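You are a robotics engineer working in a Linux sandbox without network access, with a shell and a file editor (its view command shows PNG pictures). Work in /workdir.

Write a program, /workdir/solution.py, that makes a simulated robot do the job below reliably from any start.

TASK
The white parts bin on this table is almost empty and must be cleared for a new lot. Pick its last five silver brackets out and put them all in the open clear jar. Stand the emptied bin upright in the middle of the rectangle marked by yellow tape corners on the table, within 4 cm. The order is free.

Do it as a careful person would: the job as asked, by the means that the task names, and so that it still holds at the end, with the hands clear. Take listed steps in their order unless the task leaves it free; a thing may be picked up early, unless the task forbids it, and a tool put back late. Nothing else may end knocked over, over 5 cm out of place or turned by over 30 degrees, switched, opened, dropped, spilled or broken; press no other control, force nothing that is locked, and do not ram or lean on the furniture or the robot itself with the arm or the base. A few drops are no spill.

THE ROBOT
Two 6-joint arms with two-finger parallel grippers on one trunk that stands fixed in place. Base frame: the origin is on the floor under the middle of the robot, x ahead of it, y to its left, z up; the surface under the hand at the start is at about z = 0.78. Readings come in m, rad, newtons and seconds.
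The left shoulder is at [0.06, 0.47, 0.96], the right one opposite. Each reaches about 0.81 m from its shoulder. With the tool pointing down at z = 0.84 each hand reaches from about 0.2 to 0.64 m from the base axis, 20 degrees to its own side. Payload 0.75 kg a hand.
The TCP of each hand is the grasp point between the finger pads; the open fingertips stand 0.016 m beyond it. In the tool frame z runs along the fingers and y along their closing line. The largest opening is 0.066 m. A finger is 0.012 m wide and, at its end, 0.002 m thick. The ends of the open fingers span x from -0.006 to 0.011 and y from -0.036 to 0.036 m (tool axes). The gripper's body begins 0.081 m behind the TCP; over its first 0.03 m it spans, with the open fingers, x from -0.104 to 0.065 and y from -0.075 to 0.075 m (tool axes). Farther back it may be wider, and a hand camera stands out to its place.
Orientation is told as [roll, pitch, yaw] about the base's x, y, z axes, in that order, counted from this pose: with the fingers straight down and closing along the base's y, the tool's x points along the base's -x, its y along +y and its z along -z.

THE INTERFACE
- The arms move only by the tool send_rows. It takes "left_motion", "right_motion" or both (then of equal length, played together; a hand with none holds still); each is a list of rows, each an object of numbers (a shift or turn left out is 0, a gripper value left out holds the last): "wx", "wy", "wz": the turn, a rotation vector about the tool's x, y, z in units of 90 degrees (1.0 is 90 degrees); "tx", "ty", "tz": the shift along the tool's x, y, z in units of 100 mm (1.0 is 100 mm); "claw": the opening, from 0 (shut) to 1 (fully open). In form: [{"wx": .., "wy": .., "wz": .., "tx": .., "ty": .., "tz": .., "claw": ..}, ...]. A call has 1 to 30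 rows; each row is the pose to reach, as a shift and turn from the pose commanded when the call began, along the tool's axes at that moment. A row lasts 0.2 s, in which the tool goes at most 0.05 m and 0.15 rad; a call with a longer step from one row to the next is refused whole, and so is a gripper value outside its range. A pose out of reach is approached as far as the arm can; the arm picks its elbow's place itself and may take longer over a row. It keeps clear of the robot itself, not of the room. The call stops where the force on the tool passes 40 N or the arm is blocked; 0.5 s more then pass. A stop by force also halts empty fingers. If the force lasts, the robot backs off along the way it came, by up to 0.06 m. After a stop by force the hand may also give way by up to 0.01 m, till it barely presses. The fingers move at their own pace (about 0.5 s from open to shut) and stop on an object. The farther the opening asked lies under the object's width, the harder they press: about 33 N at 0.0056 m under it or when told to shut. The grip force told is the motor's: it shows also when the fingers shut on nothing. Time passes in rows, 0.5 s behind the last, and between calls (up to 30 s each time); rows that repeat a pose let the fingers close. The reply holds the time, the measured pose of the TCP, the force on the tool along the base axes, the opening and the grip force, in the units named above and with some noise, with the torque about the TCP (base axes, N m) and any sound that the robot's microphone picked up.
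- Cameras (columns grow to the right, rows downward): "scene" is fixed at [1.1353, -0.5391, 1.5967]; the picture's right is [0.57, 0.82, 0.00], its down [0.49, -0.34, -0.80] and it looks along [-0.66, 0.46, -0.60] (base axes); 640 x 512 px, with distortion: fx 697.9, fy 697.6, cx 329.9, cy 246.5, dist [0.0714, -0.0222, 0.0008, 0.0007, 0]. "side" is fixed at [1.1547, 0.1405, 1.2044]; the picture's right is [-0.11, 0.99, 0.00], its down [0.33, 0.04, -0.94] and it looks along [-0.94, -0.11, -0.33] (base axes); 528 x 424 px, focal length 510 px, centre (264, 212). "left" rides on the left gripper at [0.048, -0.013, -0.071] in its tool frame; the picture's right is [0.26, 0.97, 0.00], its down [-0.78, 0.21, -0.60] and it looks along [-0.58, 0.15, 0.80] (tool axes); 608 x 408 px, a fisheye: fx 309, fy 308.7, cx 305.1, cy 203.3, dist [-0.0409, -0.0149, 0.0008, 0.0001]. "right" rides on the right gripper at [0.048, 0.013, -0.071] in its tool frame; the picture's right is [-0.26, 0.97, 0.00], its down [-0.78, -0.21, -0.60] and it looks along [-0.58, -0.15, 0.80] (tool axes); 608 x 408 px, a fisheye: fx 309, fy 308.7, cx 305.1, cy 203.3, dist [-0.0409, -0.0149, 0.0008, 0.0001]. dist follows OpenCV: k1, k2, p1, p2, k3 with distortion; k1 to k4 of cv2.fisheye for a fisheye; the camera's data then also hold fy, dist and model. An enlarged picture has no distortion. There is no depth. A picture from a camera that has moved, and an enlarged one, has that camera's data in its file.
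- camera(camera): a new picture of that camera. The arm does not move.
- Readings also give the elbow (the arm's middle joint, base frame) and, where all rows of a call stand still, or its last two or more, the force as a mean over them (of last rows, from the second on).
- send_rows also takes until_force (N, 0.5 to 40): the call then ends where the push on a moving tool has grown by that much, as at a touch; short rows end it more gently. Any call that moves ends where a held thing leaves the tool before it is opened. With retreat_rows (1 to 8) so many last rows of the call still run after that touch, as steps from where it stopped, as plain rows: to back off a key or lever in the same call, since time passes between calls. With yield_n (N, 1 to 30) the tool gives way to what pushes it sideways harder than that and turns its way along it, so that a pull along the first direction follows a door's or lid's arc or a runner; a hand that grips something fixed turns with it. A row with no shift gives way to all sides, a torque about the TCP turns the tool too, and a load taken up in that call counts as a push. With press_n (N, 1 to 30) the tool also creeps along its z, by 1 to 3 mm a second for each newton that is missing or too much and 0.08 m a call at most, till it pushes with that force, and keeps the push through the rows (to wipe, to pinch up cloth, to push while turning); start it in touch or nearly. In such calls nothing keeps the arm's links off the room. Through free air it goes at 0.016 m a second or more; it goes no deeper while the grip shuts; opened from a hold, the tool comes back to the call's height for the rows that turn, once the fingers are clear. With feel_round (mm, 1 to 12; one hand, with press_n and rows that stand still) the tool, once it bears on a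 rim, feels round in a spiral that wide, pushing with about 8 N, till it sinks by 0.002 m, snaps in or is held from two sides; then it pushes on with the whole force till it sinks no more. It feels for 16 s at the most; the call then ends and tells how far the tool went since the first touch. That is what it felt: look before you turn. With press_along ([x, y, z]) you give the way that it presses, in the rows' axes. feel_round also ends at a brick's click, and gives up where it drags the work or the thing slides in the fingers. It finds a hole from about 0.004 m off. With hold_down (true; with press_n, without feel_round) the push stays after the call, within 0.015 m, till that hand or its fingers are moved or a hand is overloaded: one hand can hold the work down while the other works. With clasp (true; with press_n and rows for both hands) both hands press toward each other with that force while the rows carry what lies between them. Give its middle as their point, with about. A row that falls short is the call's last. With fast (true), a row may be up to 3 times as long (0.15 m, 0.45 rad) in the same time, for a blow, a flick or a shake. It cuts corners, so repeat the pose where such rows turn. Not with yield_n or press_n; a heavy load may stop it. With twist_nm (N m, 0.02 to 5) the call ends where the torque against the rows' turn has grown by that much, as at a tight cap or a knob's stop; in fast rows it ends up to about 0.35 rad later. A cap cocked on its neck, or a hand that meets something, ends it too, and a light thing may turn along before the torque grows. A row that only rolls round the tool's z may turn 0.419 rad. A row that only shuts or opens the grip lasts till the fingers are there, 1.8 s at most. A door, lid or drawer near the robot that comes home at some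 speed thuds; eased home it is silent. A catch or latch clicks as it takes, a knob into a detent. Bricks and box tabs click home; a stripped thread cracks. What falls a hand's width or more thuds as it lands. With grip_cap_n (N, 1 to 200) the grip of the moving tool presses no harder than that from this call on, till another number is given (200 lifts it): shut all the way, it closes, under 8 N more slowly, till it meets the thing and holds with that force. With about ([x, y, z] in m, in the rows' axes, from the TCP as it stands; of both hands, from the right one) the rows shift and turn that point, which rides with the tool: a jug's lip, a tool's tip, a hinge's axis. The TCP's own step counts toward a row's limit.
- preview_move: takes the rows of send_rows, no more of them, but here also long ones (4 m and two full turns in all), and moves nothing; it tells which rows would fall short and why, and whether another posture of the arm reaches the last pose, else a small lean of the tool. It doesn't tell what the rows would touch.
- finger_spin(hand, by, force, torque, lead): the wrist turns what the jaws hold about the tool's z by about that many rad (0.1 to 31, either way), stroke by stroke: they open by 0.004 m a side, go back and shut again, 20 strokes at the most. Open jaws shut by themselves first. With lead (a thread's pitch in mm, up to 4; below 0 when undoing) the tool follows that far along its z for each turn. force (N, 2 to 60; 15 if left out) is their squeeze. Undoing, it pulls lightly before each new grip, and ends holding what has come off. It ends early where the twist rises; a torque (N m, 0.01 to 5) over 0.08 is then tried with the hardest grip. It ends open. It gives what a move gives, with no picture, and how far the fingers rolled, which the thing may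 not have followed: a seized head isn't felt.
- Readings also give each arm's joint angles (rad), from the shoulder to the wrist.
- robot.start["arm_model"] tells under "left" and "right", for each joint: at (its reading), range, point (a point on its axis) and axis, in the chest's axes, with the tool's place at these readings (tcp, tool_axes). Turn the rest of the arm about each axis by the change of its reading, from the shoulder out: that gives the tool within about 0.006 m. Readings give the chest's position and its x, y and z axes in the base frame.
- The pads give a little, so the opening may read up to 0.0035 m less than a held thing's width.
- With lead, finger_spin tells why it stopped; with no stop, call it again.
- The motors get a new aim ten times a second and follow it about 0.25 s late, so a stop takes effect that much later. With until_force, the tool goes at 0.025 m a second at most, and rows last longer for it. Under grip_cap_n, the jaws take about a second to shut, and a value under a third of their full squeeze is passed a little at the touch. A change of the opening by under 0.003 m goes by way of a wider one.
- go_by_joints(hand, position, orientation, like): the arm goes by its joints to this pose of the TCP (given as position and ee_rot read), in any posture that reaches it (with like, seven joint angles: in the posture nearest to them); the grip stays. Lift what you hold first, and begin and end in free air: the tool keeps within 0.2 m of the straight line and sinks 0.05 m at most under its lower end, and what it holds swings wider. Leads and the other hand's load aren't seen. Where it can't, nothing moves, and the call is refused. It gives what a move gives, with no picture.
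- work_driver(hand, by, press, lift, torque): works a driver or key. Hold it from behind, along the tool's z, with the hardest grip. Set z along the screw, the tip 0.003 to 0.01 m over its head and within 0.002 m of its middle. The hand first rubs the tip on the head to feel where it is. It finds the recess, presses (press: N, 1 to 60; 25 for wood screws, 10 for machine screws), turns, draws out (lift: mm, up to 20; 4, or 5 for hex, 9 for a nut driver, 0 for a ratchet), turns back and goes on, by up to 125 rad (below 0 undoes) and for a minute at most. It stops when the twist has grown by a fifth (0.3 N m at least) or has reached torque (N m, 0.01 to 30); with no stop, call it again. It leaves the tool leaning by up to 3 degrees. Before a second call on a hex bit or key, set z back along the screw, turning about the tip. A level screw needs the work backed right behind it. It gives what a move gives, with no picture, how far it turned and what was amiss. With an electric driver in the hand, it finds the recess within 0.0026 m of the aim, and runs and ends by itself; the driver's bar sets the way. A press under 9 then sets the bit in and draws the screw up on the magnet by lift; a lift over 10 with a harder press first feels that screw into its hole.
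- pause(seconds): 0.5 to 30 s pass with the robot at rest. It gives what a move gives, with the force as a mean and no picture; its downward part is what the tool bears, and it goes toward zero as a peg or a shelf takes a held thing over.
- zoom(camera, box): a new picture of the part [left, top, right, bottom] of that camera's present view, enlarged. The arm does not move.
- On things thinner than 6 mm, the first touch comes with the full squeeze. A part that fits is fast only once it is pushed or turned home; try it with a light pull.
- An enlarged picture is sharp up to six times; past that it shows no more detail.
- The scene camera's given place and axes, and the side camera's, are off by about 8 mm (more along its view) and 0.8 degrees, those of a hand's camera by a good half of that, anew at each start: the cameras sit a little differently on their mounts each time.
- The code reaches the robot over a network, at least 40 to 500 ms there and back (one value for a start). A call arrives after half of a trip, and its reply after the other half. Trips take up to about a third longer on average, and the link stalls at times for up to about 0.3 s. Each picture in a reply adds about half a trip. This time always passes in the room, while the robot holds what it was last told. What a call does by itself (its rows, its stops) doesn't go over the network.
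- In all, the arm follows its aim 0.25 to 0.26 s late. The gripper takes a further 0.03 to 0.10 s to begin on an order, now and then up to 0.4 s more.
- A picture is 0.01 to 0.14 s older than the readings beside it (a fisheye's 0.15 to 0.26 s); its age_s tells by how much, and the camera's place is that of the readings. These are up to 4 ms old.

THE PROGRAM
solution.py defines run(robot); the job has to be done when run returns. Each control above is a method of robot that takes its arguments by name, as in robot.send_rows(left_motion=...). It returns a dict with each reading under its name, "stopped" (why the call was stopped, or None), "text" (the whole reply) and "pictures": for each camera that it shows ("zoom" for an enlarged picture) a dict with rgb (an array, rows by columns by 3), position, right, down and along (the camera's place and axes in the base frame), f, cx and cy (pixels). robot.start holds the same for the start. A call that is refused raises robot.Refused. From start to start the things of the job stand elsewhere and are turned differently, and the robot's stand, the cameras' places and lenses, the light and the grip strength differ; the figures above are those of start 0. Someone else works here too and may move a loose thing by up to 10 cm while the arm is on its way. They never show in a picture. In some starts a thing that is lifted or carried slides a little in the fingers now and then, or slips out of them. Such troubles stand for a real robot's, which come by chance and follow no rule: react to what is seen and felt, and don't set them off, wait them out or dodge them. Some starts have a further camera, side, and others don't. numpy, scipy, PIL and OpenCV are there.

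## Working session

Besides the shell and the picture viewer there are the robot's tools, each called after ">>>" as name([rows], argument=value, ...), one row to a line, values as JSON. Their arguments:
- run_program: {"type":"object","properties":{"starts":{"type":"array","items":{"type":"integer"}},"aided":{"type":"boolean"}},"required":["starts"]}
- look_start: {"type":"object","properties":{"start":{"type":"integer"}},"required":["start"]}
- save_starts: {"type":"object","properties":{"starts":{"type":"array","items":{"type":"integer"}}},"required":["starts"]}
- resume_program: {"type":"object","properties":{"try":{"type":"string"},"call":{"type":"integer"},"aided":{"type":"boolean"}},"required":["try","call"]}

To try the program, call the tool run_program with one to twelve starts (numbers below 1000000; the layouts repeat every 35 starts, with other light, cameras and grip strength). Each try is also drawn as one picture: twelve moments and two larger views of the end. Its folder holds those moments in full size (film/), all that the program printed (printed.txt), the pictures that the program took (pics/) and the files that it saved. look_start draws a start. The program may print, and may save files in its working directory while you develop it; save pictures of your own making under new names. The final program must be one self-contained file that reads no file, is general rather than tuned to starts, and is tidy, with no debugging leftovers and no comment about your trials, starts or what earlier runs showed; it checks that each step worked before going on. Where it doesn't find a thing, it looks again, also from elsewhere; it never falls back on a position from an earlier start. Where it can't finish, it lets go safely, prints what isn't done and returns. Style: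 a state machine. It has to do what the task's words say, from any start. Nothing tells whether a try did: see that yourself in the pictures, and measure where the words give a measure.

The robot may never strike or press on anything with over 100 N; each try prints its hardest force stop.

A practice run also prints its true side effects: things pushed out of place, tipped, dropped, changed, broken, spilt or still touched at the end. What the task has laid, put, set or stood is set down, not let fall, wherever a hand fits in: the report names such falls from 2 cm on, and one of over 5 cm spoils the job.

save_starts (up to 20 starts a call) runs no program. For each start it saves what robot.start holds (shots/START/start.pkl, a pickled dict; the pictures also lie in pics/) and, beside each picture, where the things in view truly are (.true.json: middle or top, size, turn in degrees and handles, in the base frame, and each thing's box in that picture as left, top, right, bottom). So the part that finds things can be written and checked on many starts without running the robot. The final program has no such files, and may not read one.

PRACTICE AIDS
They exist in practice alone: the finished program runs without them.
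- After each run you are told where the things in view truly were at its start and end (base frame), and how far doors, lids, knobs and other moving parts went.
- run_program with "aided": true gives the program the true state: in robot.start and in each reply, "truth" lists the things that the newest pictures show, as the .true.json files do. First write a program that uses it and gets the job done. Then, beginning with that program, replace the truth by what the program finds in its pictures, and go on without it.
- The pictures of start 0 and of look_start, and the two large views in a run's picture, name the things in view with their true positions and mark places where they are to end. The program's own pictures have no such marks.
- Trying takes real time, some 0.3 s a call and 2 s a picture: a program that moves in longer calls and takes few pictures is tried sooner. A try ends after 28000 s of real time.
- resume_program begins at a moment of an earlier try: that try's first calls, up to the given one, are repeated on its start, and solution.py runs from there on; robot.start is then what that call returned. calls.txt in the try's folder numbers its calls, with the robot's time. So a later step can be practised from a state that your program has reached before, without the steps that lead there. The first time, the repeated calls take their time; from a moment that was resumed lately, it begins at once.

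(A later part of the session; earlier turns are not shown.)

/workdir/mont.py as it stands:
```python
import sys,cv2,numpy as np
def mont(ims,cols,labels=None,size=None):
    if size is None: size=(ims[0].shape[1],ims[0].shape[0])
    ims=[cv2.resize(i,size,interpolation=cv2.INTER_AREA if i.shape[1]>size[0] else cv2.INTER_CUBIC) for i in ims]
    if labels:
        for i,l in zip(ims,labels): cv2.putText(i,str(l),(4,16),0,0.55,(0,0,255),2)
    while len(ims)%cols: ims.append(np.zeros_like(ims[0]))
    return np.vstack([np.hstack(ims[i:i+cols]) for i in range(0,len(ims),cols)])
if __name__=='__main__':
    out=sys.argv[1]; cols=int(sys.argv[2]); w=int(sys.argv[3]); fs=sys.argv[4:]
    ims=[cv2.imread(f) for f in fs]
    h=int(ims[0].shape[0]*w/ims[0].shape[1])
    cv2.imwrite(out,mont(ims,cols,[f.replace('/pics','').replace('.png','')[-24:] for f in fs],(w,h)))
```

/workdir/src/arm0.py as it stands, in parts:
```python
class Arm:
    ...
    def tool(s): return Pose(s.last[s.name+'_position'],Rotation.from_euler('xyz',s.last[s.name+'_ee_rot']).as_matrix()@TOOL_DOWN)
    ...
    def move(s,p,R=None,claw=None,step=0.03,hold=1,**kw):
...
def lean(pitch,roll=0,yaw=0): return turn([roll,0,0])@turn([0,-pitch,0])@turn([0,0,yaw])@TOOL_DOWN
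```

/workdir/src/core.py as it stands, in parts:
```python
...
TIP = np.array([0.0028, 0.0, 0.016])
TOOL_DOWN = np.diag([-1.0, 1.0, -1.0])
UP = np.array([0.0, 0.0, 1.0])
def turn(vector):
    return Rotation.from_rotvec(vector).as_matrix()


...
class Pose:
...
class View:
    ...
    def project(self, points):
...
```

>>> run_program(starts=[3], aided=true)

```text
start 3: the program ran to its end; ended at 74 s after 55 calls; force stops 0; side effects: none; picture: runs/007_start3/film.png
truly, at the start (base frame, m): steel bracket middle [0.398, 0.05, 0.824], turned 0.0 degrees; sample jar middle [0.395, -0.095, 0.821], turned 76.0 degrees; steel bracket middle [0.398, 0.077, 0.824], turned 0.0 degrees; steel bracket middle [0.398, 0.023, 0.824], turned 0.0 degrees; steel bracket middle [0.442, 0.068, 0.824], turned 0.0 degrees; steel bracket middle [0.442, 0.032, 0.824], turned 0.0 degrees; white parts bin middle [0.42, 0.05, 0.813], turned -90.0 degrees; yellow tape marks top [0.578, -0.03, 0.78], turned -90.0 degrees; jar lid middle [0.4, -0.2, 0.787], turned -90.0 degrees; rusty bracket middle [0.65, 0.265, 0.784], turned -127.0 degrees
truly, at the end (base frame, m): steel bracket middle [0.382, 0.007, 0.827], turned 4.0 degrees; sample jar middle [0.395, -0.105, 0.821], turned 81.0 degrees; steel bracket middle [0.375, 0.02, 0.824], turned 2.0 degrees; steel bracket middle [0.377, -0.008, 0.825], turned 11.0 degrees; steel bracket middle [0.418, 0.015, 0.824], turned 5.0 degrees; steel bracket middle [0.419, -0.016, 0.825], turned -13.0 degrees; white parts bin middle [0.397, -0.004, 0.813], turned -87.0 degrees; yellow tape marks top [0.578, -0.03, 0.78], turned -90.0 degrees; jar lid middle [0.4, -0.2, 0.787], turned -90.0 degrees; pocket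 tray middle [0.582, 0.43, 0.784], turned -90.0 degrees; cable tie middle [0.687, -0.178, 0.782], turned 140.0 degrees; rusty bracket middle [0.65, 0.265, 0.784], turned -127.0 degrees; black bracket middle [0.705, 0.315, 0.784], turned -65.0 degrees
truly, parts that move: lamp button slides from 0 (shut) to 2 (open) mm: -0 at the start, -0 to -0 on the way, -0 at the end; lamp head turns from -30 (shut) to 45 (open) degrees: 45 at the start, 45 to 45 on the way, 45 at the end
d thing left the tool; the commanded pose is now the measured one']
[('sample jar', [0.395, -0.095, 0.821], 76.0, 0), ('white parts bin', [0.406, 0.027, 0.813], -90.0, 0)] tip [ 0.399  -0.0302  0.8544]
   right cmd [ 0.3922 -0.0264  0.8722] err mm [ 1.4 -1.5 -2.6] deg [-1.3  0.8 -1. ] [1.5, 2.3, 4.3] 0.0 25.5 None []
[('sample jar', [0.395, -0.095, 0.821], 76.0, 0), ('white parts bin', [0.406, 0.027, 0.813], -90.0, 0)] tip [ 0.4004 -0.0284  0.8549]
   right cmd [ 0.3922 -0.0264  0.8622] err mm [ 2.  -0.7 -1.1] deg [-1.2  0.6 -1. ] [1.4, 4.0, 6.6] 0.0 25.2 None []
[('sample jar', [0.395, -0.095, 0.821], 76.0, 0), ('white parts bin', [0.406, 0.027, 0.813], -90.0, 0)] tip [ 0.4011 -0.0275  0.8464]
   right cmd [ 0.3922 -0.0264  0.8522] err mm [3.3 0.7 8.4] deg [-0.7 -0.2 -0.8] [0.6, 4.2, 13.4] 0.0 25.0 None []
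[('sample jar', [0.395, -0.095, 0.821], 76.0, 0), ('white parts bin', [0.406, 0.027, 0.813], -90.0, 0)] tip [ 0.4026 -0.026   0.846 ]
   right cmd [ 0.3922 -0.0264  0.8422] err mm [1.7 3.4 5.9] deg [-0.4 -0.2 -0.4] [2.6, 8.4, 7.6] 0.0 25.6 None []
[('sample jar', [0.395, -0.095, 0.821], 76.0, 0), ('white parts bin', [0.406, 0.023, 0.813], -90.0, 0)] tip [ 0.401  -0.0232  0.8335]
   right cmd [ 0.3922 -0.0264  0.8322] err mm [0.4 5.4 9.1] deg [-0.  -0.3 -0.2] [3.3, 10.5, 11.2] 0.0 25.3 None []
[('sample jar', [0.395, -0.095, 0.821], 76.0, 0), ('white parts bin', [0.406, 0.021, 0.813], -90.0, 0)] tip [ 0.3997 -0.021   0.8267]
   right cmd [ 0.3922 -0.0264  0.8222] err mm [ 0.3  5.4 12.3] deg [-0.  -0.5 -0.3] [0.3, 8.9, 14.6] 0.0 25.0 None []
[('sample jar', [0.395, -0.095, 0.821], 76.0, 0), ('white parts bin', [0.405, 0.018, 0.813], -89.0, 0)] tip [ 0.3996 -0.021   0.8199]
   right cmd [ 0.3922 -0.0264  0.8222] err mm [ 1.   7.6 13. ] deg [ 0.6 -0.8  0.1] [3.0, 13.5, 14.5] 0.0288 0.1 None []
   right cmd [ 0.3622 -0.0264  0.9222] err mm [  1.   -6.  -28.2] deg [-3.6  1.8 -1. ] [-0.7, -4.0, -8.9] 0.0298 0.0 None []
[('sample jar', [0.395, -0.105, 0.821], 81.0, 0), ('white parts bin', [0.397, -0.004, 0.813], -87.0, 0)] tip [ 0.3697 -0.0334  0.8792]
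0.575 every row is in reach
0.58 every row is in reach
0.585 every row is in reach
0.59 every row is in reach
0.595 every row is in reach
0.6 every row is in reach
0.605 right hand would fall short: row 1 (row 1: joint 2 at its end (1 is at the shoulder); short by 0.007 m and 0.017 rad; no clear posture reaches the last pose from here; it does with the tool turned by [0.175, -0.192, 0.0] rad about the base axes)
```

```bash
cd /workdir; d=$(ls -d runs/*|tail -1); sed "s/('sample jar'/(J/; s/'white parts bin'/B/" $d/printed.txt | cut -c1-170; python3 mont.py v/a.png 4 480 $(ls $d/pics/*.png | tail -n +5)
```

```text
   right cmd [ 0.3  -0.3   1.05] err mm [ 1.   1.3 -2.2] deg [-0.2  0.5 -0.3] [11.7, 7.9, 6.4] 0.066 0.1 None []
   left cmd [0.4098 0.1085 0.9007] err mm [ 2.  -1.   7.3] deg [-0.7 -0.6  0.3] [3.0, -3.0, 5.6] 0.0299 0.0 None []
   left cmd [0.4077 0.1096 0.8467] err mm [ 3.6 -1.3  9. ] deg [-0.7 -0.6  0.3] [2.0, -3.8, 5.0] 0.0299 0.1 None []
   left cmd [0.4061 0.1099 0.8346] err mm [ 3.7 -1.9  8.8] deg [-0.7 -0.7  0.3] [1.5, -4.1, 5.9] 0.0299 0.1 None []
   left cmd [0.406  0.1105 0.8317] err mm [ 3.3 -2.3  8.6] deg [-0.7 -0.7  0.3] [1.3, -3.2, 5.4] 0.0299 0.0 None []
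   left cmd [0.406  0.1105 0.8317] err mm [ 3.3 -3.2  8.9] deg [-0.7 -0.9  0.1] [-1.4, 5.0, 6.2] 0.0171 33.2 None []
[(J, [0.395, -0.095, 0.821], 76.0, 0), (B, [0.419, 0.053, 0.813], -90.0, 0)] tip [0.4197 0.1072 0.8281]
   left cmd [0.406  0.1105 0.8817] err mm [ -1.7   4.1 -12.8] deg [1.4 0.9 0.3] [-1.9, 4.2, 0.1] 0.0 25.4 stopped in row 7 (left hand): the held thing left the tool; the 
[(J, [0.395, -0.095, 0.821], 76.0, 0), (B, [0.416, 0.054, 0.813], -88.0, 0)] tip [0.4143 0.115  0.8561]
   left cmd [0.526  0.1105 0.8817] err mm [ -4.3   5.1 -11.3] deg [1.3 0.9 0.4] [-13.5, 13.7, 3.5] 0.0 25.2 None []
[(J, [0.395, -0.095, 0.821], 76.0, 0), (B, [0.416, 0.054, 0.813], -88.0, 0)] tip [0.5317 0.116  0.8576]
   left cmd [0.564  0.0305 0.8817] err mm [ -1.5   5.2 -14.8] deg [1.2 1.  0.5] [-17.7, 24.6, 0.9] 0.0 25.8 None []
[(J, [0.395, -0.095, 0.821], 76.0, 0), (B, [0.416, 0.054, 0.813], -88.0, 0)] tip [0.5725 0.0361 0.8541]
   left cmd [0.564  0.0305 0.8717] err mm [ -1.3   4.7 -12.7] deg [1.2 1.  0.5] [-7.2, 8.6, 4.4] 0.0 26.2 None []
[(J, [0.395, -0.095, 0.821], 76.0, 0), (B, [0.416, 0.054, 0.813], -88.0, 0)] tip [0.5726 0.0355 0.8462]
   left cmd [0.564  0.0305 0.8617] err mm [-0.1  3.6 -9.2] deg [0.9 0.8 0.5] [2.4, -2.7, 5.0] 0.0 25.4 None []
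[(J, [0.395, -0.095, 0.821], 76.0, 0), (B, [0.416, 0.054, 0.813], -88.0, 0)] tip [0.5739 0.0344 0.8397]
   left cmd [0.564  0.0305 0.8517] err mm [ 0.   3.3 -8.9] deg [0.9 0.7 0.5] [2.2, -2.5, 5.3] 0.0 26.0 None []
[(J, [0.395, -0.095, 0.821], 76.0, 0), (B, [0.416, 0.054, 0.813], -88.0, 0)] tip [0.574  0.0341 0.83  ]
   left cmd [0.564  0.0305 0.8417] err mm [-0.2  2.2 -5.7] deg [0.5 0.6 0.4] [2.8, -4.4, 6.2] 0.0 25.4 None []
[(J, [0.395, -0.095, 0.821], 76.0, 0), (B, [0.416, 0.054, 0.813], -88.0, 0)] tip [0.5738 0.0329 0.8232]
   left cmd [0.564  0.0305 0.8317] err mm [-2.2 -0.4 -1.4] deg [0.3 0.4 0.2] [-2.0, -2.1, 9.6] 0.0 25.9 None []
[(J, [0.395, -0.095, 0.821], 76.0, 0), (B, [0.416, 0.054, 0.813], -88.0, 0)] tip [0.5719 0.0302 0.8176]
   left cmd [0.564  0.0305 0.8217] err mm [-2.6 -1.  -1. ] deg [0.4 0.3 0. ] [-3.1, 1.6, 10.6] 0.0 25.7 None []
[(J, [0.395, -0.095, 0.821], 76.0, 0), (B, [0.42, 0.053, 0.813], -86.0, 0)] tip [0.5715 0.0296 0.808 ]
   left cmd [0.564  0.0305 0.8117] err mm [-1.3 -2.2  8.2] deg [ 0.1 -0.2 -0.1] [-11.2, 9.4, 16.1] 0.0 25.7 None []
[(J, [0.395, -0.095, 0.821], 76.0, 0), (B, [0.421, 0.052, 0.813], -86.0, 0)] tip [0.5729 0.0283 0.8073]
   left cmd [0.564  0.0305 0.8117] err mm [-0.3 -3.1  8.6] deg [-0.3 -0.6 -0. ] [-7.3, 4.5, 15.7] 0.03 0.0 None []
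   left cmd [0.534  0.0305 0.9117] err mm [  0.    5.2 -35.9] deg [2.3 1.8 0.3] [15.8, -20.5, -6.1] 0.03 0.0 None []
[(J, [0.395, -0.095, 0.821], 76.0, 0), (B, [0.422, 0.052, 0.813], -86.0, 0)] tip [0.5438 0.0363 0.8628]
   left cmd [0.33 0.3  1.  ] err mm [  2.1  -1.7 -10.9] deg [1.  1.1 0.2] [13.4, -9.5, 1.7] 0.03 0.0 None []
   right cmd [ 0.415  -0.0065  0.9126] err mm [ 1.2 -3.7 -4.9] deg [-0.4  0.6 -0.4] [-9.3, -22.3, -1.6] 0.03 0.1 None []
   right cmd [ 0.4139 -0.0026  0.8607] err mm [3.2 0.  1.1] deg [ 0.2  0.1 -0.7] [2.7, 5.6, 5.1] 0.03 0.0 None []
   right cmd [ 0.4118 -0.0065  0.8454] err mm [ 2.8 -0.1  0.4] deg [ 0.2  0.1 -0.7] [2.5, 4.7, 5.2] 0.03 0.1 None []
   right cmd [ 0.4122 -0.0064  0.8422] err mm [ 2.3 -0.6 -0.4] deg [ 0.   0.1 -0.5] [-0.9, -0.5, 6.2] 0.03 0.2 None []
   right cmd [ 0.4122 -0.0064  0.8422] err mm [ 1.1  0.8 -0.5] deg [ 0.3 -0.  -0.6] [-2.4, -3.7, 7.4] 0.0152 32.9 None []
[(J, [0.395, -0.095, 0.821], 76.0, 0), (B, [0.421, 0.046, 0.813], -86.0, 0)] tip [ 0.4203 -0.0056  0.8271]
   right cmd [ 0.4122 -0.0064  0.8922] err mm [ -4.3  -3.1 -33.3] deg [-2.5  1.8 -0.6] [-1.4, -0.9, -11.3] 0.0122 33.1 None []
[(J, [0.395, -0.095, 0.821], 76.0, 0), (B, [0.419, 0.04, 0.82], -89.0, 6)] tip [ 0.4144 -0.0102  0.8441]
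   right cmd [ 0.3922 -0.0264  0.8922] err mm [  0.7  -3.2 -23. ] deg [-2.   1.2 -1. ] [10.7, 19.0, -5.2] 0.0 25.4 None []
[(J, [0.395, -0.095, 0.821], 76.0, 0), (B, [0.405, 0.027, 0.813], -90.0, 0)] tip [ 0.3996 -0.0302  0.8544]
   right cmd [ 0.3922 -0.0264  0.8822] err mm [  0.1  -3.2 -13. ] deg [-2.1  1.2 -0.9] [-2.1, -3.6, -0.5] 0.0 25.1 stopped in row 1 (right hand): the held thing left the 
[(J, [0.395, -0.095, 0.821], 76.0, 0), (B, [0.406, 0.027, 0.813], -90.0, 0)] tip [ 0.399  -0.0302  0.8544]
   right cmd [ 0.3922 -0.0264  0.8722] err mm [ 1.4 -1.5 -2.6] deg [-1.3  0.8 -1. ] [1.5, 2.3, 4.3] 0.0 25.5 None []
[(J, [0.395, -0.095, 0.821], 76.0, 0), (B, [0.406, 0.027, 0.813], -90.0, 0)] tip [ 0.4004 -0.0284  0.8549]
   right cmd [ 0.3922 -0.0264  0.8622] err mm [ 2.  -0.7 -1.1] deg [-1.2  0.6 -1. ] [1.4, 4.0, 6.6] 0.0 25.2 None []
[(J, [0.395, -0.095, 0.821], 76.0, 0), (B, [0.406, 0.027, 0.813], -90.0, 0)] tip [ 0.4011 -0.0275  0.8464]
   right cmd [ 0.3922 -0.0264  0.8522] err mm [3.3 0.7 8.4] deg [-0.7 -0.2 -0.8] [0.6, 4.2, 13.4] 0.0 25.0 None []
[(J, [0.395, -0.095, 0.821], 76.0, 0), (B, [0.406, 0.027, 0.813], -90.0, 0)] tip [ 0.4026 -0.026   0.846 ]
   right cmd [ 0.3922 -0.0264  0.8422] err mm [1.7 3.4 5.9] deg [-0.4 -0.2 -0.4] [2.6, 8.4, 7.6] 0.0 25.6 None []
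[(J, [0.395, -0.095, 0.821], 76.0, 0), (B, [0.406, 0.023, 0.813], -90.0, 0)] tip [ 0.401  -0.0232  0.8335]
   right cmd [ 0.3922 -0.0264  0.8322] err mm [0.4 5.4 9.1] deg [-0.  -0.3 -0.2] [3.3, 10.5, 11.2] 0.0 25.3 None []
[(J, [0.395, -0.095, 0.821], 76.0, 0), (B, [0.406, 0.021, 0.813], -90.0, 0)] tip [ 0.3997 -0.021   0.8267]
   right cmd [ 0.3922 -0.0264  0.8222] err mm [ 0.3  5.4 12.3] deg [-0.  -0.5 -0.3] [0.3, 8.9, 14.6] 0.0 25.0 None []
[(J, [0.395, -0.095, 0.821], 76.0, 0), (B, [0.405, 0.018, 0.813], -89.0, 0)] tip [ 0.3996 -0.021   0.8199]
   right cmd [ 0.3922 -0.0264  0.8222] err mm [ 1.   7.6 13. ] deg [ 0.6 -0.8  0.1] [3.0, 13.5, 14.5] 0.0288 0.1 None []
   right cmd [ 0.3622 -0.0264  0.9222] err mm [  1.   -6.  -28.2] deg [-3.6  1.8 -1. ] [-0.7, -4.0, -8.9] 0.0298 0.0 None []
[(J, [0.395, -0.105, 0.821], 81.0, 0), (B, [0.397, -0.004, 0.813], -87.0, 0)] tip [ 0.3697 -0.0334  0.8792]
0.575 every row is in reach
0.58 every row is in reach
0.585 every row is in reach
0.59 every row is in reach
0.595 every row is in reach
0.6 every row is in reach
0.605 right hand would fall short: row 1 (row 1: joint 2 at its end (1 is at the shoulder); short by 0.007 m and 0.017 rad; no clear posture reaches the last pose from he
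```

View /workdir/v/a.png

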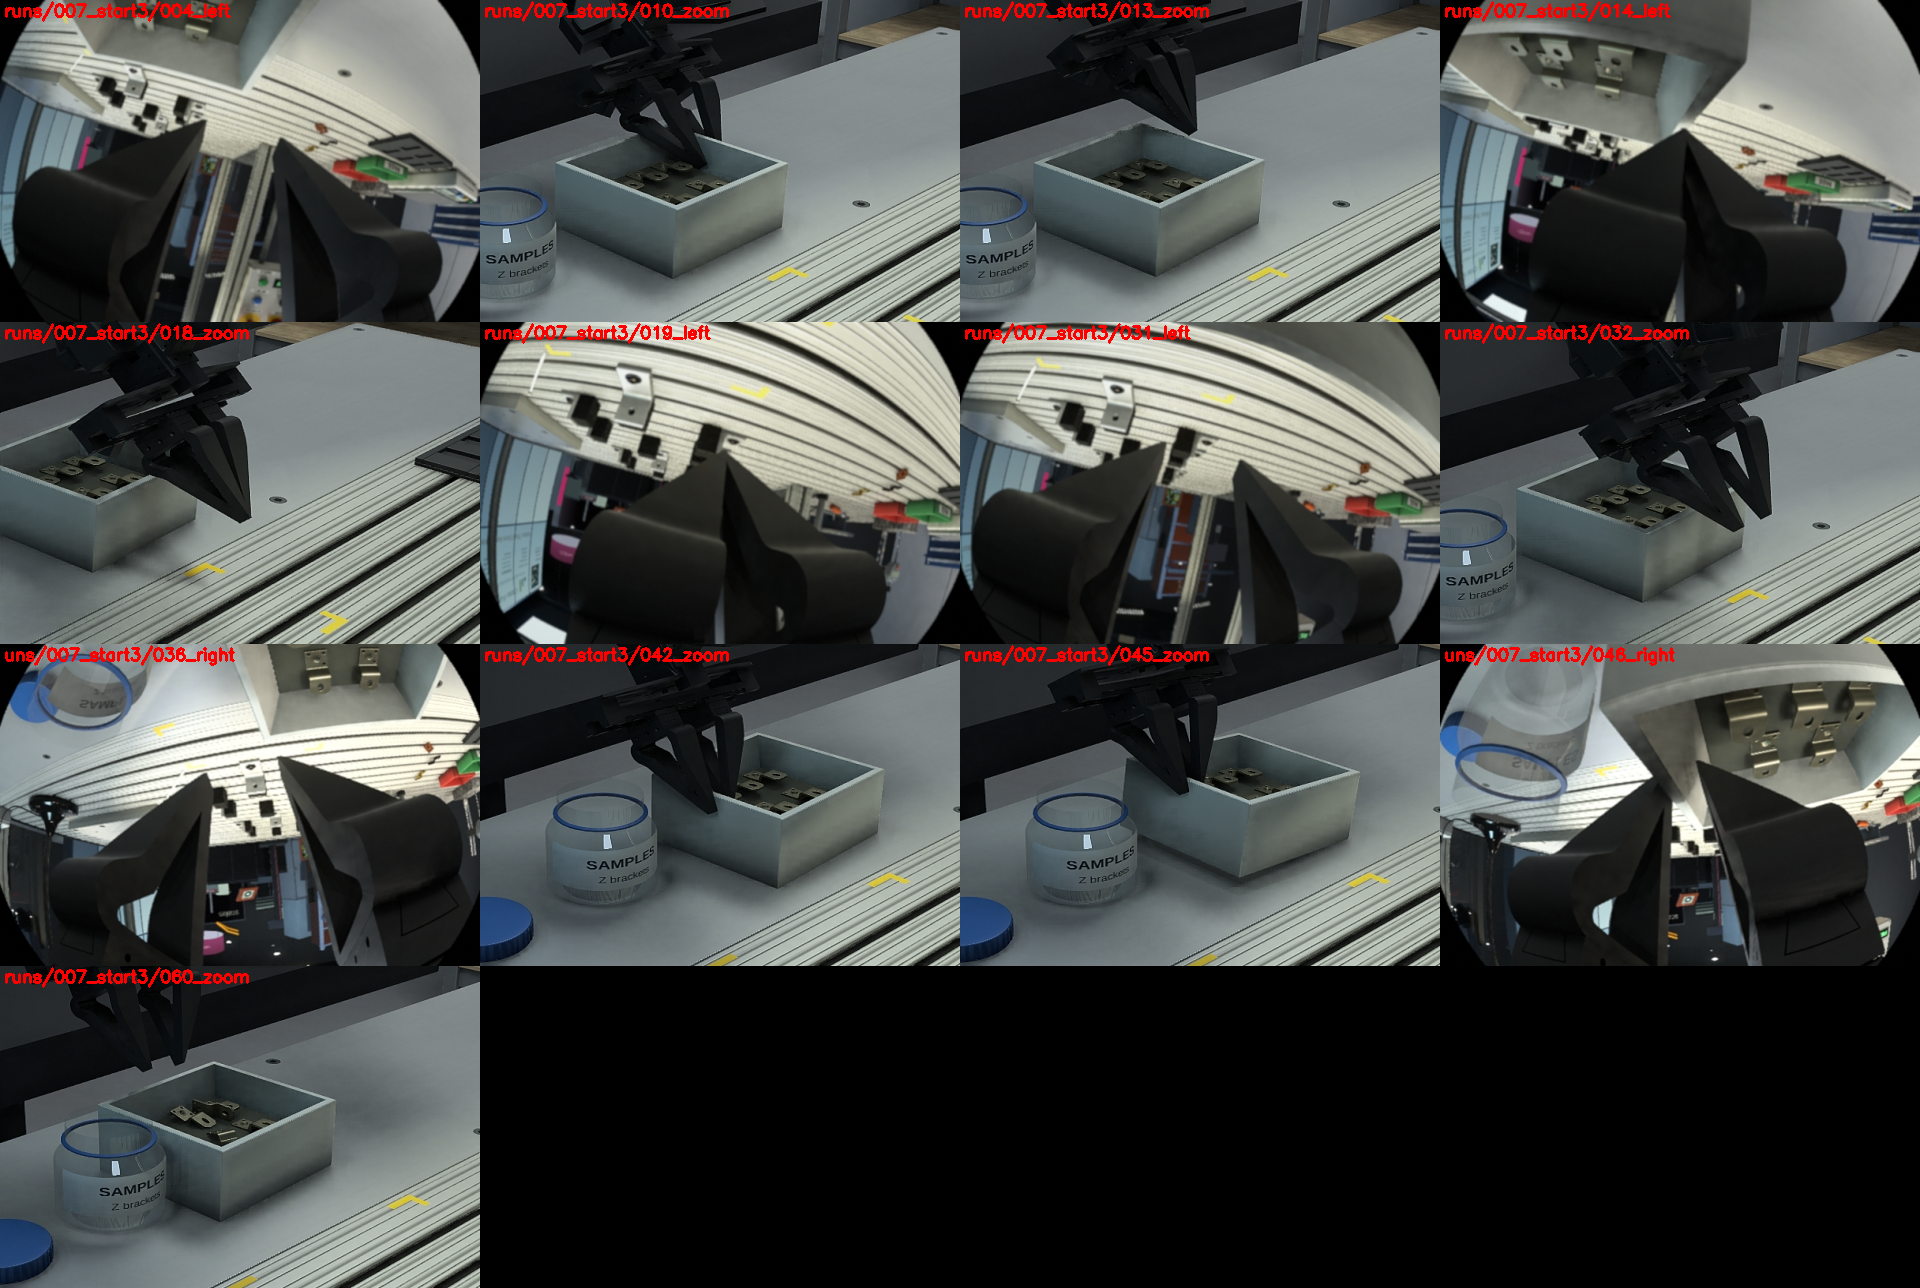

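```bash
cd /workdir; cat > probe6.py <<'E'
def goto(A,tip,R,claw=None,step=0.03):
    A.move(np.array(tip)-R@TIP,R,claw=claw,hold=1,step=step)
def descend(A,tip,R,n=3):
    for i in range(n):
        e=np.array(tip)-A.tool(TIP)
        if abs(e[2])<0.0015: break
        A.move(A.cmd.p+e*[1,1,0.8 if e[2]<-0.006 else 1],R,hold=0,step=0.01)
def show(robot,A,P,pic=True):
    sc=View(robot.start['pictures']['side']); u=np.clip(sc.project(P),[70,56],[458,368])
    r=robot.zoom(camera='side',box=[int(u[0]-70),int(u[1]-56),int(u[0]+70),int(u[1]+56)]) if pic else A.last
    B=[t for t in r['truth'] if t['name']=='white parts bin'][0]
    print('BIN',B['centre'],B['yaw'],B['tilt'],B['foot_top_z'],'tip',A.tool(TIP).round(4),'w',A.width,'t',A.last['time'])
    return Pose(B['centre'][:2]+[0.78],turn([0,0,np.radians(B['yaw']+90)]))
def run(robot):
    np.set_printoptions(suppress=True,linewidth=200)
    L=Arm(robot,'left');Rr=Arm(robot,'right')
    Rr.move([0.3,-0.3,1.05],TOOL_DOWN)
    for pitch,roll,dz,yc,cap in [(0,0.0,0.043,0.055,200),(0,0.23,0.040,0.054,200),(0,0.5,0.037,0.0545,200),(0.6,0.5,0.037,0.0545,200),(0.6,0.23,0.040,0.054,15)]:
        print('=== ',pitch,roll,dz,cap)
        B=show(robot,L,None or [0.42,0.1,0.85],False); R=B.R@lean(pitch,-roll); g=B([0,yc,dz]); a=B.R@turn([-roll,0,0])@UP
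        goto(L,g+a*0.06,R,claw=0.45); descend(L,g,R); L.move(L.cmd.p,claw=0,hold=2,grip_cap_n=cap); show(robot,L,g,False)
        L.last=robot.pause(seconds=2); show(robot,L,g,False)
        for i in range(3):
            L.move(L.cmd.p+[0,0,0.02],step=0.01,hold=0); show(robot,L,g,i==2)
            if L.last['stopped']: L.cmd=L.tool; break
        else:
            L.last=robot.pause(seconds=3); show(robot,L,g,False)
            L.move(L.cmd.p+[0,0,-0.06],step=0.01,hold=0); show(robot,L,g,False)
            if L.last['stopped']: L.cmd=L.tool
        L.move(L.cmd.p,claw=0.45,hold=2); L.move(L.cmd.p+a*0.08)
E
cat src/core.py src/arm0.py probe6.py > solution.py
```

```text
(no output)
```

>>> run_program(starts=[0], aided=true)

```text
start 0: the program ran to its end; ended at 102 s after 65 calls; force stops 0; side effects: none; picture: runs/008_start0/film.png
truly, at the start (base frame, m): steel bracket middle [0.398, 0.1, 0.824], turned 0.0 degrees; sample jar middle [0.398, -0.031, 0.821], turned 178.0 degrees; steel bracket middle [0.398, 0.127, 0.824], turned 0.0 degrees; steel bracket middle [0.398, 0.073, 0.824], turned 0.0 degrees; steel bracket middle [0.442, 0.118, 0.824], turned 0.0 degrees; steel bracket middle [0.442, 0.082, 0.824], turned 0.0 degrees; white parts bin middle [0.42, 0.1, 0.813], turned -90.0 degrees; yellow tape marks top [0.578, 0.02, 0.78], turned -90.0 degrees; jar lid middle [0.4, -0.15, 0.787], turned -90.0 degrees; rusty bracket middle [0.65, 0.315, 0.784], turned -127.0 degrees; pocket tray middle [0.582, 0.48, 0.784], turned -90.0 degrees
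truly, at the end (base frame, m): steel bracket middle [0.395, 0.071, 0.824], turned 1.0 degrees; sample jar middle [0.398, -0.036, 0.821], turned 178.0 degrees; steel bracket middle [0.397, 0.09, 0.825], turned 2.0 degrees; steel bracket middle [0.399, 0.053, 0.825], turned 11.0 degrees; steel bracket middle [0.439, 0.089, 0.824], turned 5.0 degrees; steel bracket middle [0.44, 0.06, 0.824], turned 5.0 degrees; white parts bin middle [0.416, 0.073, 0.813], turned -87.0 degrees; yellow tape marks top [0.578, 0.02, 0.78], turned -90.0 degrees; jar lid middle [0.4, -0.15, 0.787], turned -90.0 degrees; rusty bracket middle [0.65, 0.315, 0.784], turned -127.0 degrees; black bracket middle [0.705, 0.365, 0.784], turned -65.0 degrees; pocket tray middle [0.582, 0.48, 0.784], turned -90.0 degrees; lamp button middle [0.596, -0.426, 0.802], slid to -0.0 (shut 0.0, open 0.002); lamp head middle [0.665, -0.383, 1.235], turned to 45.0 degrees (shut -30.0, open 45.0); task lamp middle [0.646, -0.438, 0.982], turned -90.0 degrees; cable tie middle [0.687, -0.128, 0.782], turned 140.0 degrees
truly, parts that move: lamp button slides from 0 (shut) to 2 (open) mm: -0 at the start, -0 to -0 on the way, -0 at the end; lamp head turns from -30 (shut) to 45 (open) degrees: 45 at the start, 45 to 45 on the way, 45 at the end
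0.8452] w 0.0165 t 74.3
BIN [0.409, 0.077, 0.838] -88.0 1 [0.804, 0.872] tip [0.4061 0.1287 0.8476] w 0.0165 t 78.3
   left cmd [0.4076 0.1255 0.8242] err mm [ 1.3  1.9 12.7] deg [-0.2  3.4 -1.4] [-1.3, 3.2, 5.2] 0.0169 33.1 None []
BIN [0.419, 0.069, 0.815] -87.0 2 [0.78, 0.851] tip [0.4147 0.1201 0.8236] w 0.0169 t 80.3
   left cmd [0.4076 0.1255 0.8242] err mm [ 1.2  1.6 12.9] deg [-0.1  3.4 -1.7] [-1.5, 0.6, 0.1] 0.0298 0.1 None []
   left cmd [0.4076 0.1638 0.8944] err mm [ 2.6  0.8 -1.5] deg [ 0.6  4.8 -2.1] [10.5, -9.5, -6.0] 0.0298 0.0 None []
===  0.6 0.23 0.04 15
BIN [0.418, 0.073, 0.813] -87.0 0 [0.78, 0.846] tip [0.4156 0.1574 0.8793] w 0.0298 t 84.4
   left cmd [0.4076 0.1436 0.8928] err mm [0.4 4.9 6.2] deg [ 0.2  4.1 -1.6] [-7.9, 12.0, -0.5] 0.0298 0.0 None []
   left cmd [0.409  0.1252 0.8415] err mm [-3.4  6.2  5.7] deg [ 0.5  4.3 -1.5] [-7.0, 9.8, 3.8] 0.0298 0.1 None []
   left cmd [0.4128 0.1238 0.8317] err mm [-5.4  5.1  5.1] deg [ 0.5  4.3 -1.8] [-9.4, 8.3, 3.7] 0.0298 0.1 None []
   left cmd [0.4149 0.1249 0.8298] err mm [-6.7  4.2  5.2] deg [ 0.5  4.3 -1.9] [-8.9, 9.6, 5.0] 0.0298 0.1 None []
   left cmd [0.4149 0.1249 0.8298] err mm [-4.8  2.2  6.2] deg [ 0.1  3.9 -2.1] [-4.1, 3.1, 5.2] 0.018 16.5 None []
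BIN [0.418, 0.074, 0.813] -88.0 0 [0.78, 0.846] tip [0.4159 0.1239 0.8212] w 0.018 t 91.6
BIN [0.418, 0.074, 0.813] -88.0 0 [0.78, 0.846] tip [0.416  0.1238 0.8212] w 0.018 t 94.3
   left cmd [0.4149 0.1249 0.8498] err mm [ -7.9   5.4 -13.3] deg [ 1.5  5.4 -2. ] [-0.5, -0.2, -11.4] 0.0178 15.6 None []
BIN [0.416, 0.077, 0.813] -87.0 0 [0.78, 0.846] tip [0.4124 0.1275 0.8214] w 0.0178 t 95.6
   left cmd [0.4149 0.1249 0.8698] err mm [ -5.7   7.6 -15.8] deg [ 2.1  6.  -1.9] [-1.9, 2.7, -12.0] 0.0098 12.7 None []
BIN [0.416, 0.075, 0.813] -87.0 0 [0.78, 0.846] tip [0.4144 0.1298 0.8389] w 0.0098 t 97.3
   left cmd [0.4149 0.1249 0.8898] err mm [ -3.3   5.8 -12.1] deg [ 1.4  5.4 -1.6] [-1.6, 0.2, 1.1] 0.0 24.1 stopped in row 3 (left hand): the held thing left the tool; the commanded pose is now the measured one ['stopped in row 3 (left hand): the held thing left the tool; the commanded pose is now the measured one']
BIN [0.416, 0.073, 0.813] -87.0 0 [0.78, 0.846] tip [0.417  0.1279 0.8627] w 0.0 t 99.0
   left cmd [0.4116 0.1307 0.8777] err mm [ 0.2  0.1 -0.1] deg [-0.  -0.  -0.1] [0.3, 0.1, 2.5] 0.0299 0.0 None []
   left cmd [0.4106 0.1489 0.9556] err mm [ -3.8   1.  -13.7] deg [ 1.2  1.  -0.6] [-1.1, -1.6, -9.5] 0.0299 0.1 None []
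```

```bash
cd /workdir; d=$(ls -d runs/*|tail -1); grep -E "BIN|===|stopped| 3[0-9]\.[0-9] None" $d/printed.txt | cut -c1-130; python3 mont.py v/a.png 3 528 $(ls $d/pics/*.png | tail -n +5)
```

```text
===  0 0.0 0.043 200
BIN [0.42, 0.1, 0.813] -90.0 0 [0.78, 0.846] tip [0.3394 0.2415 1.0334] w 0.066 t 0.0
   left cmd [0.4202 0.157  0.8327] err mm [ 3.2 -1.9  5.1] deg [-0.1 -0.4  0.1] [4.0, -1.3, 7.3] 0.0157 32.5 None []
BIN [0.42, 0.099, 0.813] -90.0 0 [0.78, 0.846] tip [0.4207 0.1551 0.8218] w 0.0157 t 9.9
BIN [0.42, 0.099, 0.813] -90.0 0 [0.78, 0.846] tip [0.4207 0.1551 0.8218] w 0.0157 t 12.5
   left cmd [0.4202 0.157  0.8527] err mm [ -1.8   2.  -13.3] deg [1.2 1.1 0.4] [-3.5, 4.4, -9.1] 0.0153 32.9 None []
BIN [0.416, 0.103, 0.814] -89.0 0 [0.78, 0.847] tip [0.4153 0.1593 0.8235] w 0.0153 t 13.8
   left cmd [0.4202 0.157  0.8727] err mm [ -4.1   2.9 -21.3] deg [1.6 1.8 0.3] [-0.8, -1.7, -12.8] 0.0147 32.8 None []
BIN [0.413, 0.105, 0.819] -89.0 6 [0.78, 0.858] tip [0.4128 0.1603 0.8355] w 0.0147 t 15.1
   left cmd [0.4202 0.157  0.8927] err mm [ -4.1   3.5 -22.4] deg [ 1.8  1.9 -0. ] [-0.9, 1.3, -13.2] 0.0091 33.0 None []
BIN [0.412, 0.106, 0.822] -90.0 9 [0.78, 0.865] tip [0.4128 0.161  0.8544] w 0.0091 t 16.4
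BIN [0.413, 0.105, 0.823] -90.0 10 [0.78, 0.866] tip [0.4133 0.1602 0.8561] w 0.0084 t 20.4
   left cmd [0.4202 0.157  0.8327] err mm [ 3.  -1.  27.8] deg [-0.4 -0.7 -0.1] [-4.5, 3.8, -1.7] 0.0 25.7 stopped in row 6 (left 
BIN [0.419, 0.09, 0.813] -91.0 0 [0.78, 0.846] tip [0.4206 0.1559 0.8445] w 0.0 t 22.2
===  0 0.23 0.04 200
BIN [0.419, 0.09, 0.813] -91.0 0 [0.78, 0.846] tip [0.4174 0.1581 0.9116] w 0.0301 t 25.2
   left cmd [0.4201 0.1481 0.8277] err mm [ 1.6 -0.3  6.8] deg [-0.5 -0.4  0.2] [3.6, -0.7, 6.3] 0.016 33.3 None []
BIN [0.419, 0.088, 0.813] -91.0 0 [0.78, 0.846] tip [0.419  0.1441 0.8189] w 0.016 t 31.8
BIN [0.419, 0.088, 0.813] -91.0 0 [0.78, 0.846] tip [0.419  0.1441 0.8189] w 0.016 t 34.5
   left cmd [0.4201 0.1481 0.8477] err mm [ -2.9   3.1 -12.1] deg [0.8 1.2 0.5] [-0.7, 0.4, -8.7] 0.0155 32.7 None []
BIN [0.415, 0.091, 0.813] -90.0 0 [0.78, 0.846] tip [0.414  0.1478 0.82  ] w 0.0155 t 35.8
   left cmd [0.4201 0.1481 0.8677] err mm [ -5.    5.1 -20.9] deg [1.7 2.1 0.4] [-1.6, 1.3, -13.0] 0.0105 33.0 None []
BIN [0.413, 0.091, 0.813] -90.0 0 [0.78, 0.847] tip [0.4117 0.15   0.8312] w 0.0105 t 37.1
   left cmd [0.4201 0.1481 0.8877] err mm [ -1.7   3.6 -16.3] deg [0.9 1.1 0.3] [6.7, -4.6, 3.8] 0.0001 26.1 stopped in row 3 (lef
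BIN [0.413, 0.078, 0.813] -90.0 0 [0.78, 0.846] tip [0.4153 0.1483 0.8558] w 0.0001 t 38.6
===  0 0.5 0.037 200
BIN [0.413, 0.078, 0.813] -90.0 0 [0.78, 0.846] tip [0.4129 0.1676 0.9171] w 0.0298 t 42.7
   left cmd [0.4178 0.1372 0.8309] err mm [-1.1  1.4  1.5] deg [ 0.1  0.2 -0.3] [-7.4, 6.6, 4.7] 0.0172 32.4 None []
BIN [0.414, 0.076, 0.813] -90.0 0 [0.78, 0.847] tip [0.4138 0.131  0.8184] w 0.0172 t 49.3
BIN [0.414, 0.076, 0.813] -90.0 0 [0.78, 0.846] tip [0.4139 0.1308 0.8184] w 0.0172 t 52.0
   left cmd [0.4178 0.1372 0.8509] err mm [ -3.6   4.6 -17.1] deg [ 1.1  1.5 -0.2] [-0.2, 0.1, -10.9] 0.0159 32.6 None []
BIN [0.412, 0.078, 0.816] -89.0 3 [0.78, 0.852] tip [0.411  0.1344 0.8197] w 0.0159 t 53.3
   left cmd [0.4178 0.1372 0.8709] err mm [ -7.6   7.3 -26.4] deg [ 2.1  2.6 -0.2] [-1.4, -0.8, -14.7] 0.011 32.8 None []
BIN [0.407, 0.078, 0.814] -89.0 1 [0.78, 0.849] tip [0.4067 0.1373 0.8303] w 0.011 t 54.6
   left cmd [0.4178 0.1372 0.8909] err mm [ -1.8   3.6 -21.1] deg [ 0.7  1.  -0.1] [5.2, -2.3, 5.3] 0.0002 25.4 stopped in row 3 (
BIN [0.409, 0.069, 0.813] -90.0 0 [0.78, 0.846] tip [0.4129 0.1333 0.8557] w 0.0002 t 55.9
===  0.6 0.5 0.037 200
BIN [0.409, 0.069, 0.813] -90.0 0 [0.78, 0.846] tip [0.4095 0.1724 0.9113] w 0.0301 t 60.1
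   left cmd [0.4076 0.1255 0.8242] err mm [-4.8  1.7  8.1] deg [ 0.7  3.4 -3. ] [-7.8, 4.8, 6.5] 0.0192 32.9 None []
BIN [0.409, 0.07, 0.814] -90.0 0 [0.78, 0.847] tip [0.4084 0.1199 0.8189] w 0.0192 t 67.7
BIN [0.41, 0.069, 0.814] -90.0 1 [0.78, 0.848] tip [0.4086 0.1198 0.819 ] w 0.0191 t 70.3
   left cmd [0.4076 0.1255 0.8442] err mm [ -7.3   5.4 -10.6] deg [ 2.   4.6 -3.2] [3.5, -2.9, -5.0] 0.0182 33.1 None []
BIN [0.407, 0.073, 0.815] -89.0 2 [0.78, 0.85] tip [0.4056 0.1239 0.8199] w 0.0182 t 71.6
   left cmd [0.4076 0.1255 0.8642] err mm [-10.1  10.5 -24.6] deg [ 3.3  6.6 -2.5] [3.5, 0.6, -15.6] 0.0165 33.0 None []
BIN [0.405, 0.078, 0.816] -88.0 1 [0.782, 0.85] tip [0.4024 0.1294 0.8256] w 0.0165 t 72.9
   left cmd [0.4076 0.1255 0.8842] err mm [ -8.   10.9 -24.9] deg [ 3.4  6.7 -2.4] [0.5, 1.0, -17.8] 0.0165 32.5 None []
BIN [0.407, 0.078, 0.836] -88.0 1 [0.802, 0.87] tip [0.4045 0.1299 0.8452] w 0.0165 t 74.3
BIN [0.409, 0.077, 0.838] -88.0 1 [0.804, 0.872] tip [0.4061 0.1287 0.8476] w 0.0165 t 78.3
   left cmd [0.4076 0.1255 0.8242] err mm [ 1.3  1.9 12.7] deg [-0.2  3.4 -1.4] [-1.3, 3.2, 5.2] 0.0169 33.1 None []
BIN [0.419, 0.069, 0.815] -87.0 2 [0.78, 0.851] tip [0.4147 0.1201 0.8236] w 0.0169 t 80.3
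===  0.6 0.23 0.04 15
BIN [0.418, 0.073, 0.813] -87.0 0 [0.78, 0.846] tip [0.4156 0.1574 0.8793] w 0.0298 t 84.4
BIN [0.418, 0.074, 0.813] -88.0 0 [0.78, 0.846] tip [0.4159 0.1239 0.8212] w 0.018 t 91.6
BIN [0.418, 0.074, 0.813] -88.0 0 [0.78, 0.846] tip [0.416  0.1238 0.8212] w 0.018 t 94.3
BIN [0.416, 0.077, 0.813] -87.0 0 [0.78, 0.846] tip [0.4124 0.1275 0.8214] w 0.0178 t 95.6
BIN [0.416, 0.075, 0.813] -87.0 0 [0.78, 0.846] tip [0.4144 0.1298 0.8389] w 0.0098 t 97.3
   left cmd [0.4149 0.1249 0.8898] err mm [ -3.3   5.8 -12.1] deg [ 1.4  5.4 -1.6] [-1.6, 0.2, 1.1] 0.0 24.1 stopped in row 3 (lef
BIN [0.416, 0.073, 0.813] -87.0 0 [0.78, 0.846] tip [0.417  0.1279 0.8627] w 0.0 t 99.0
```

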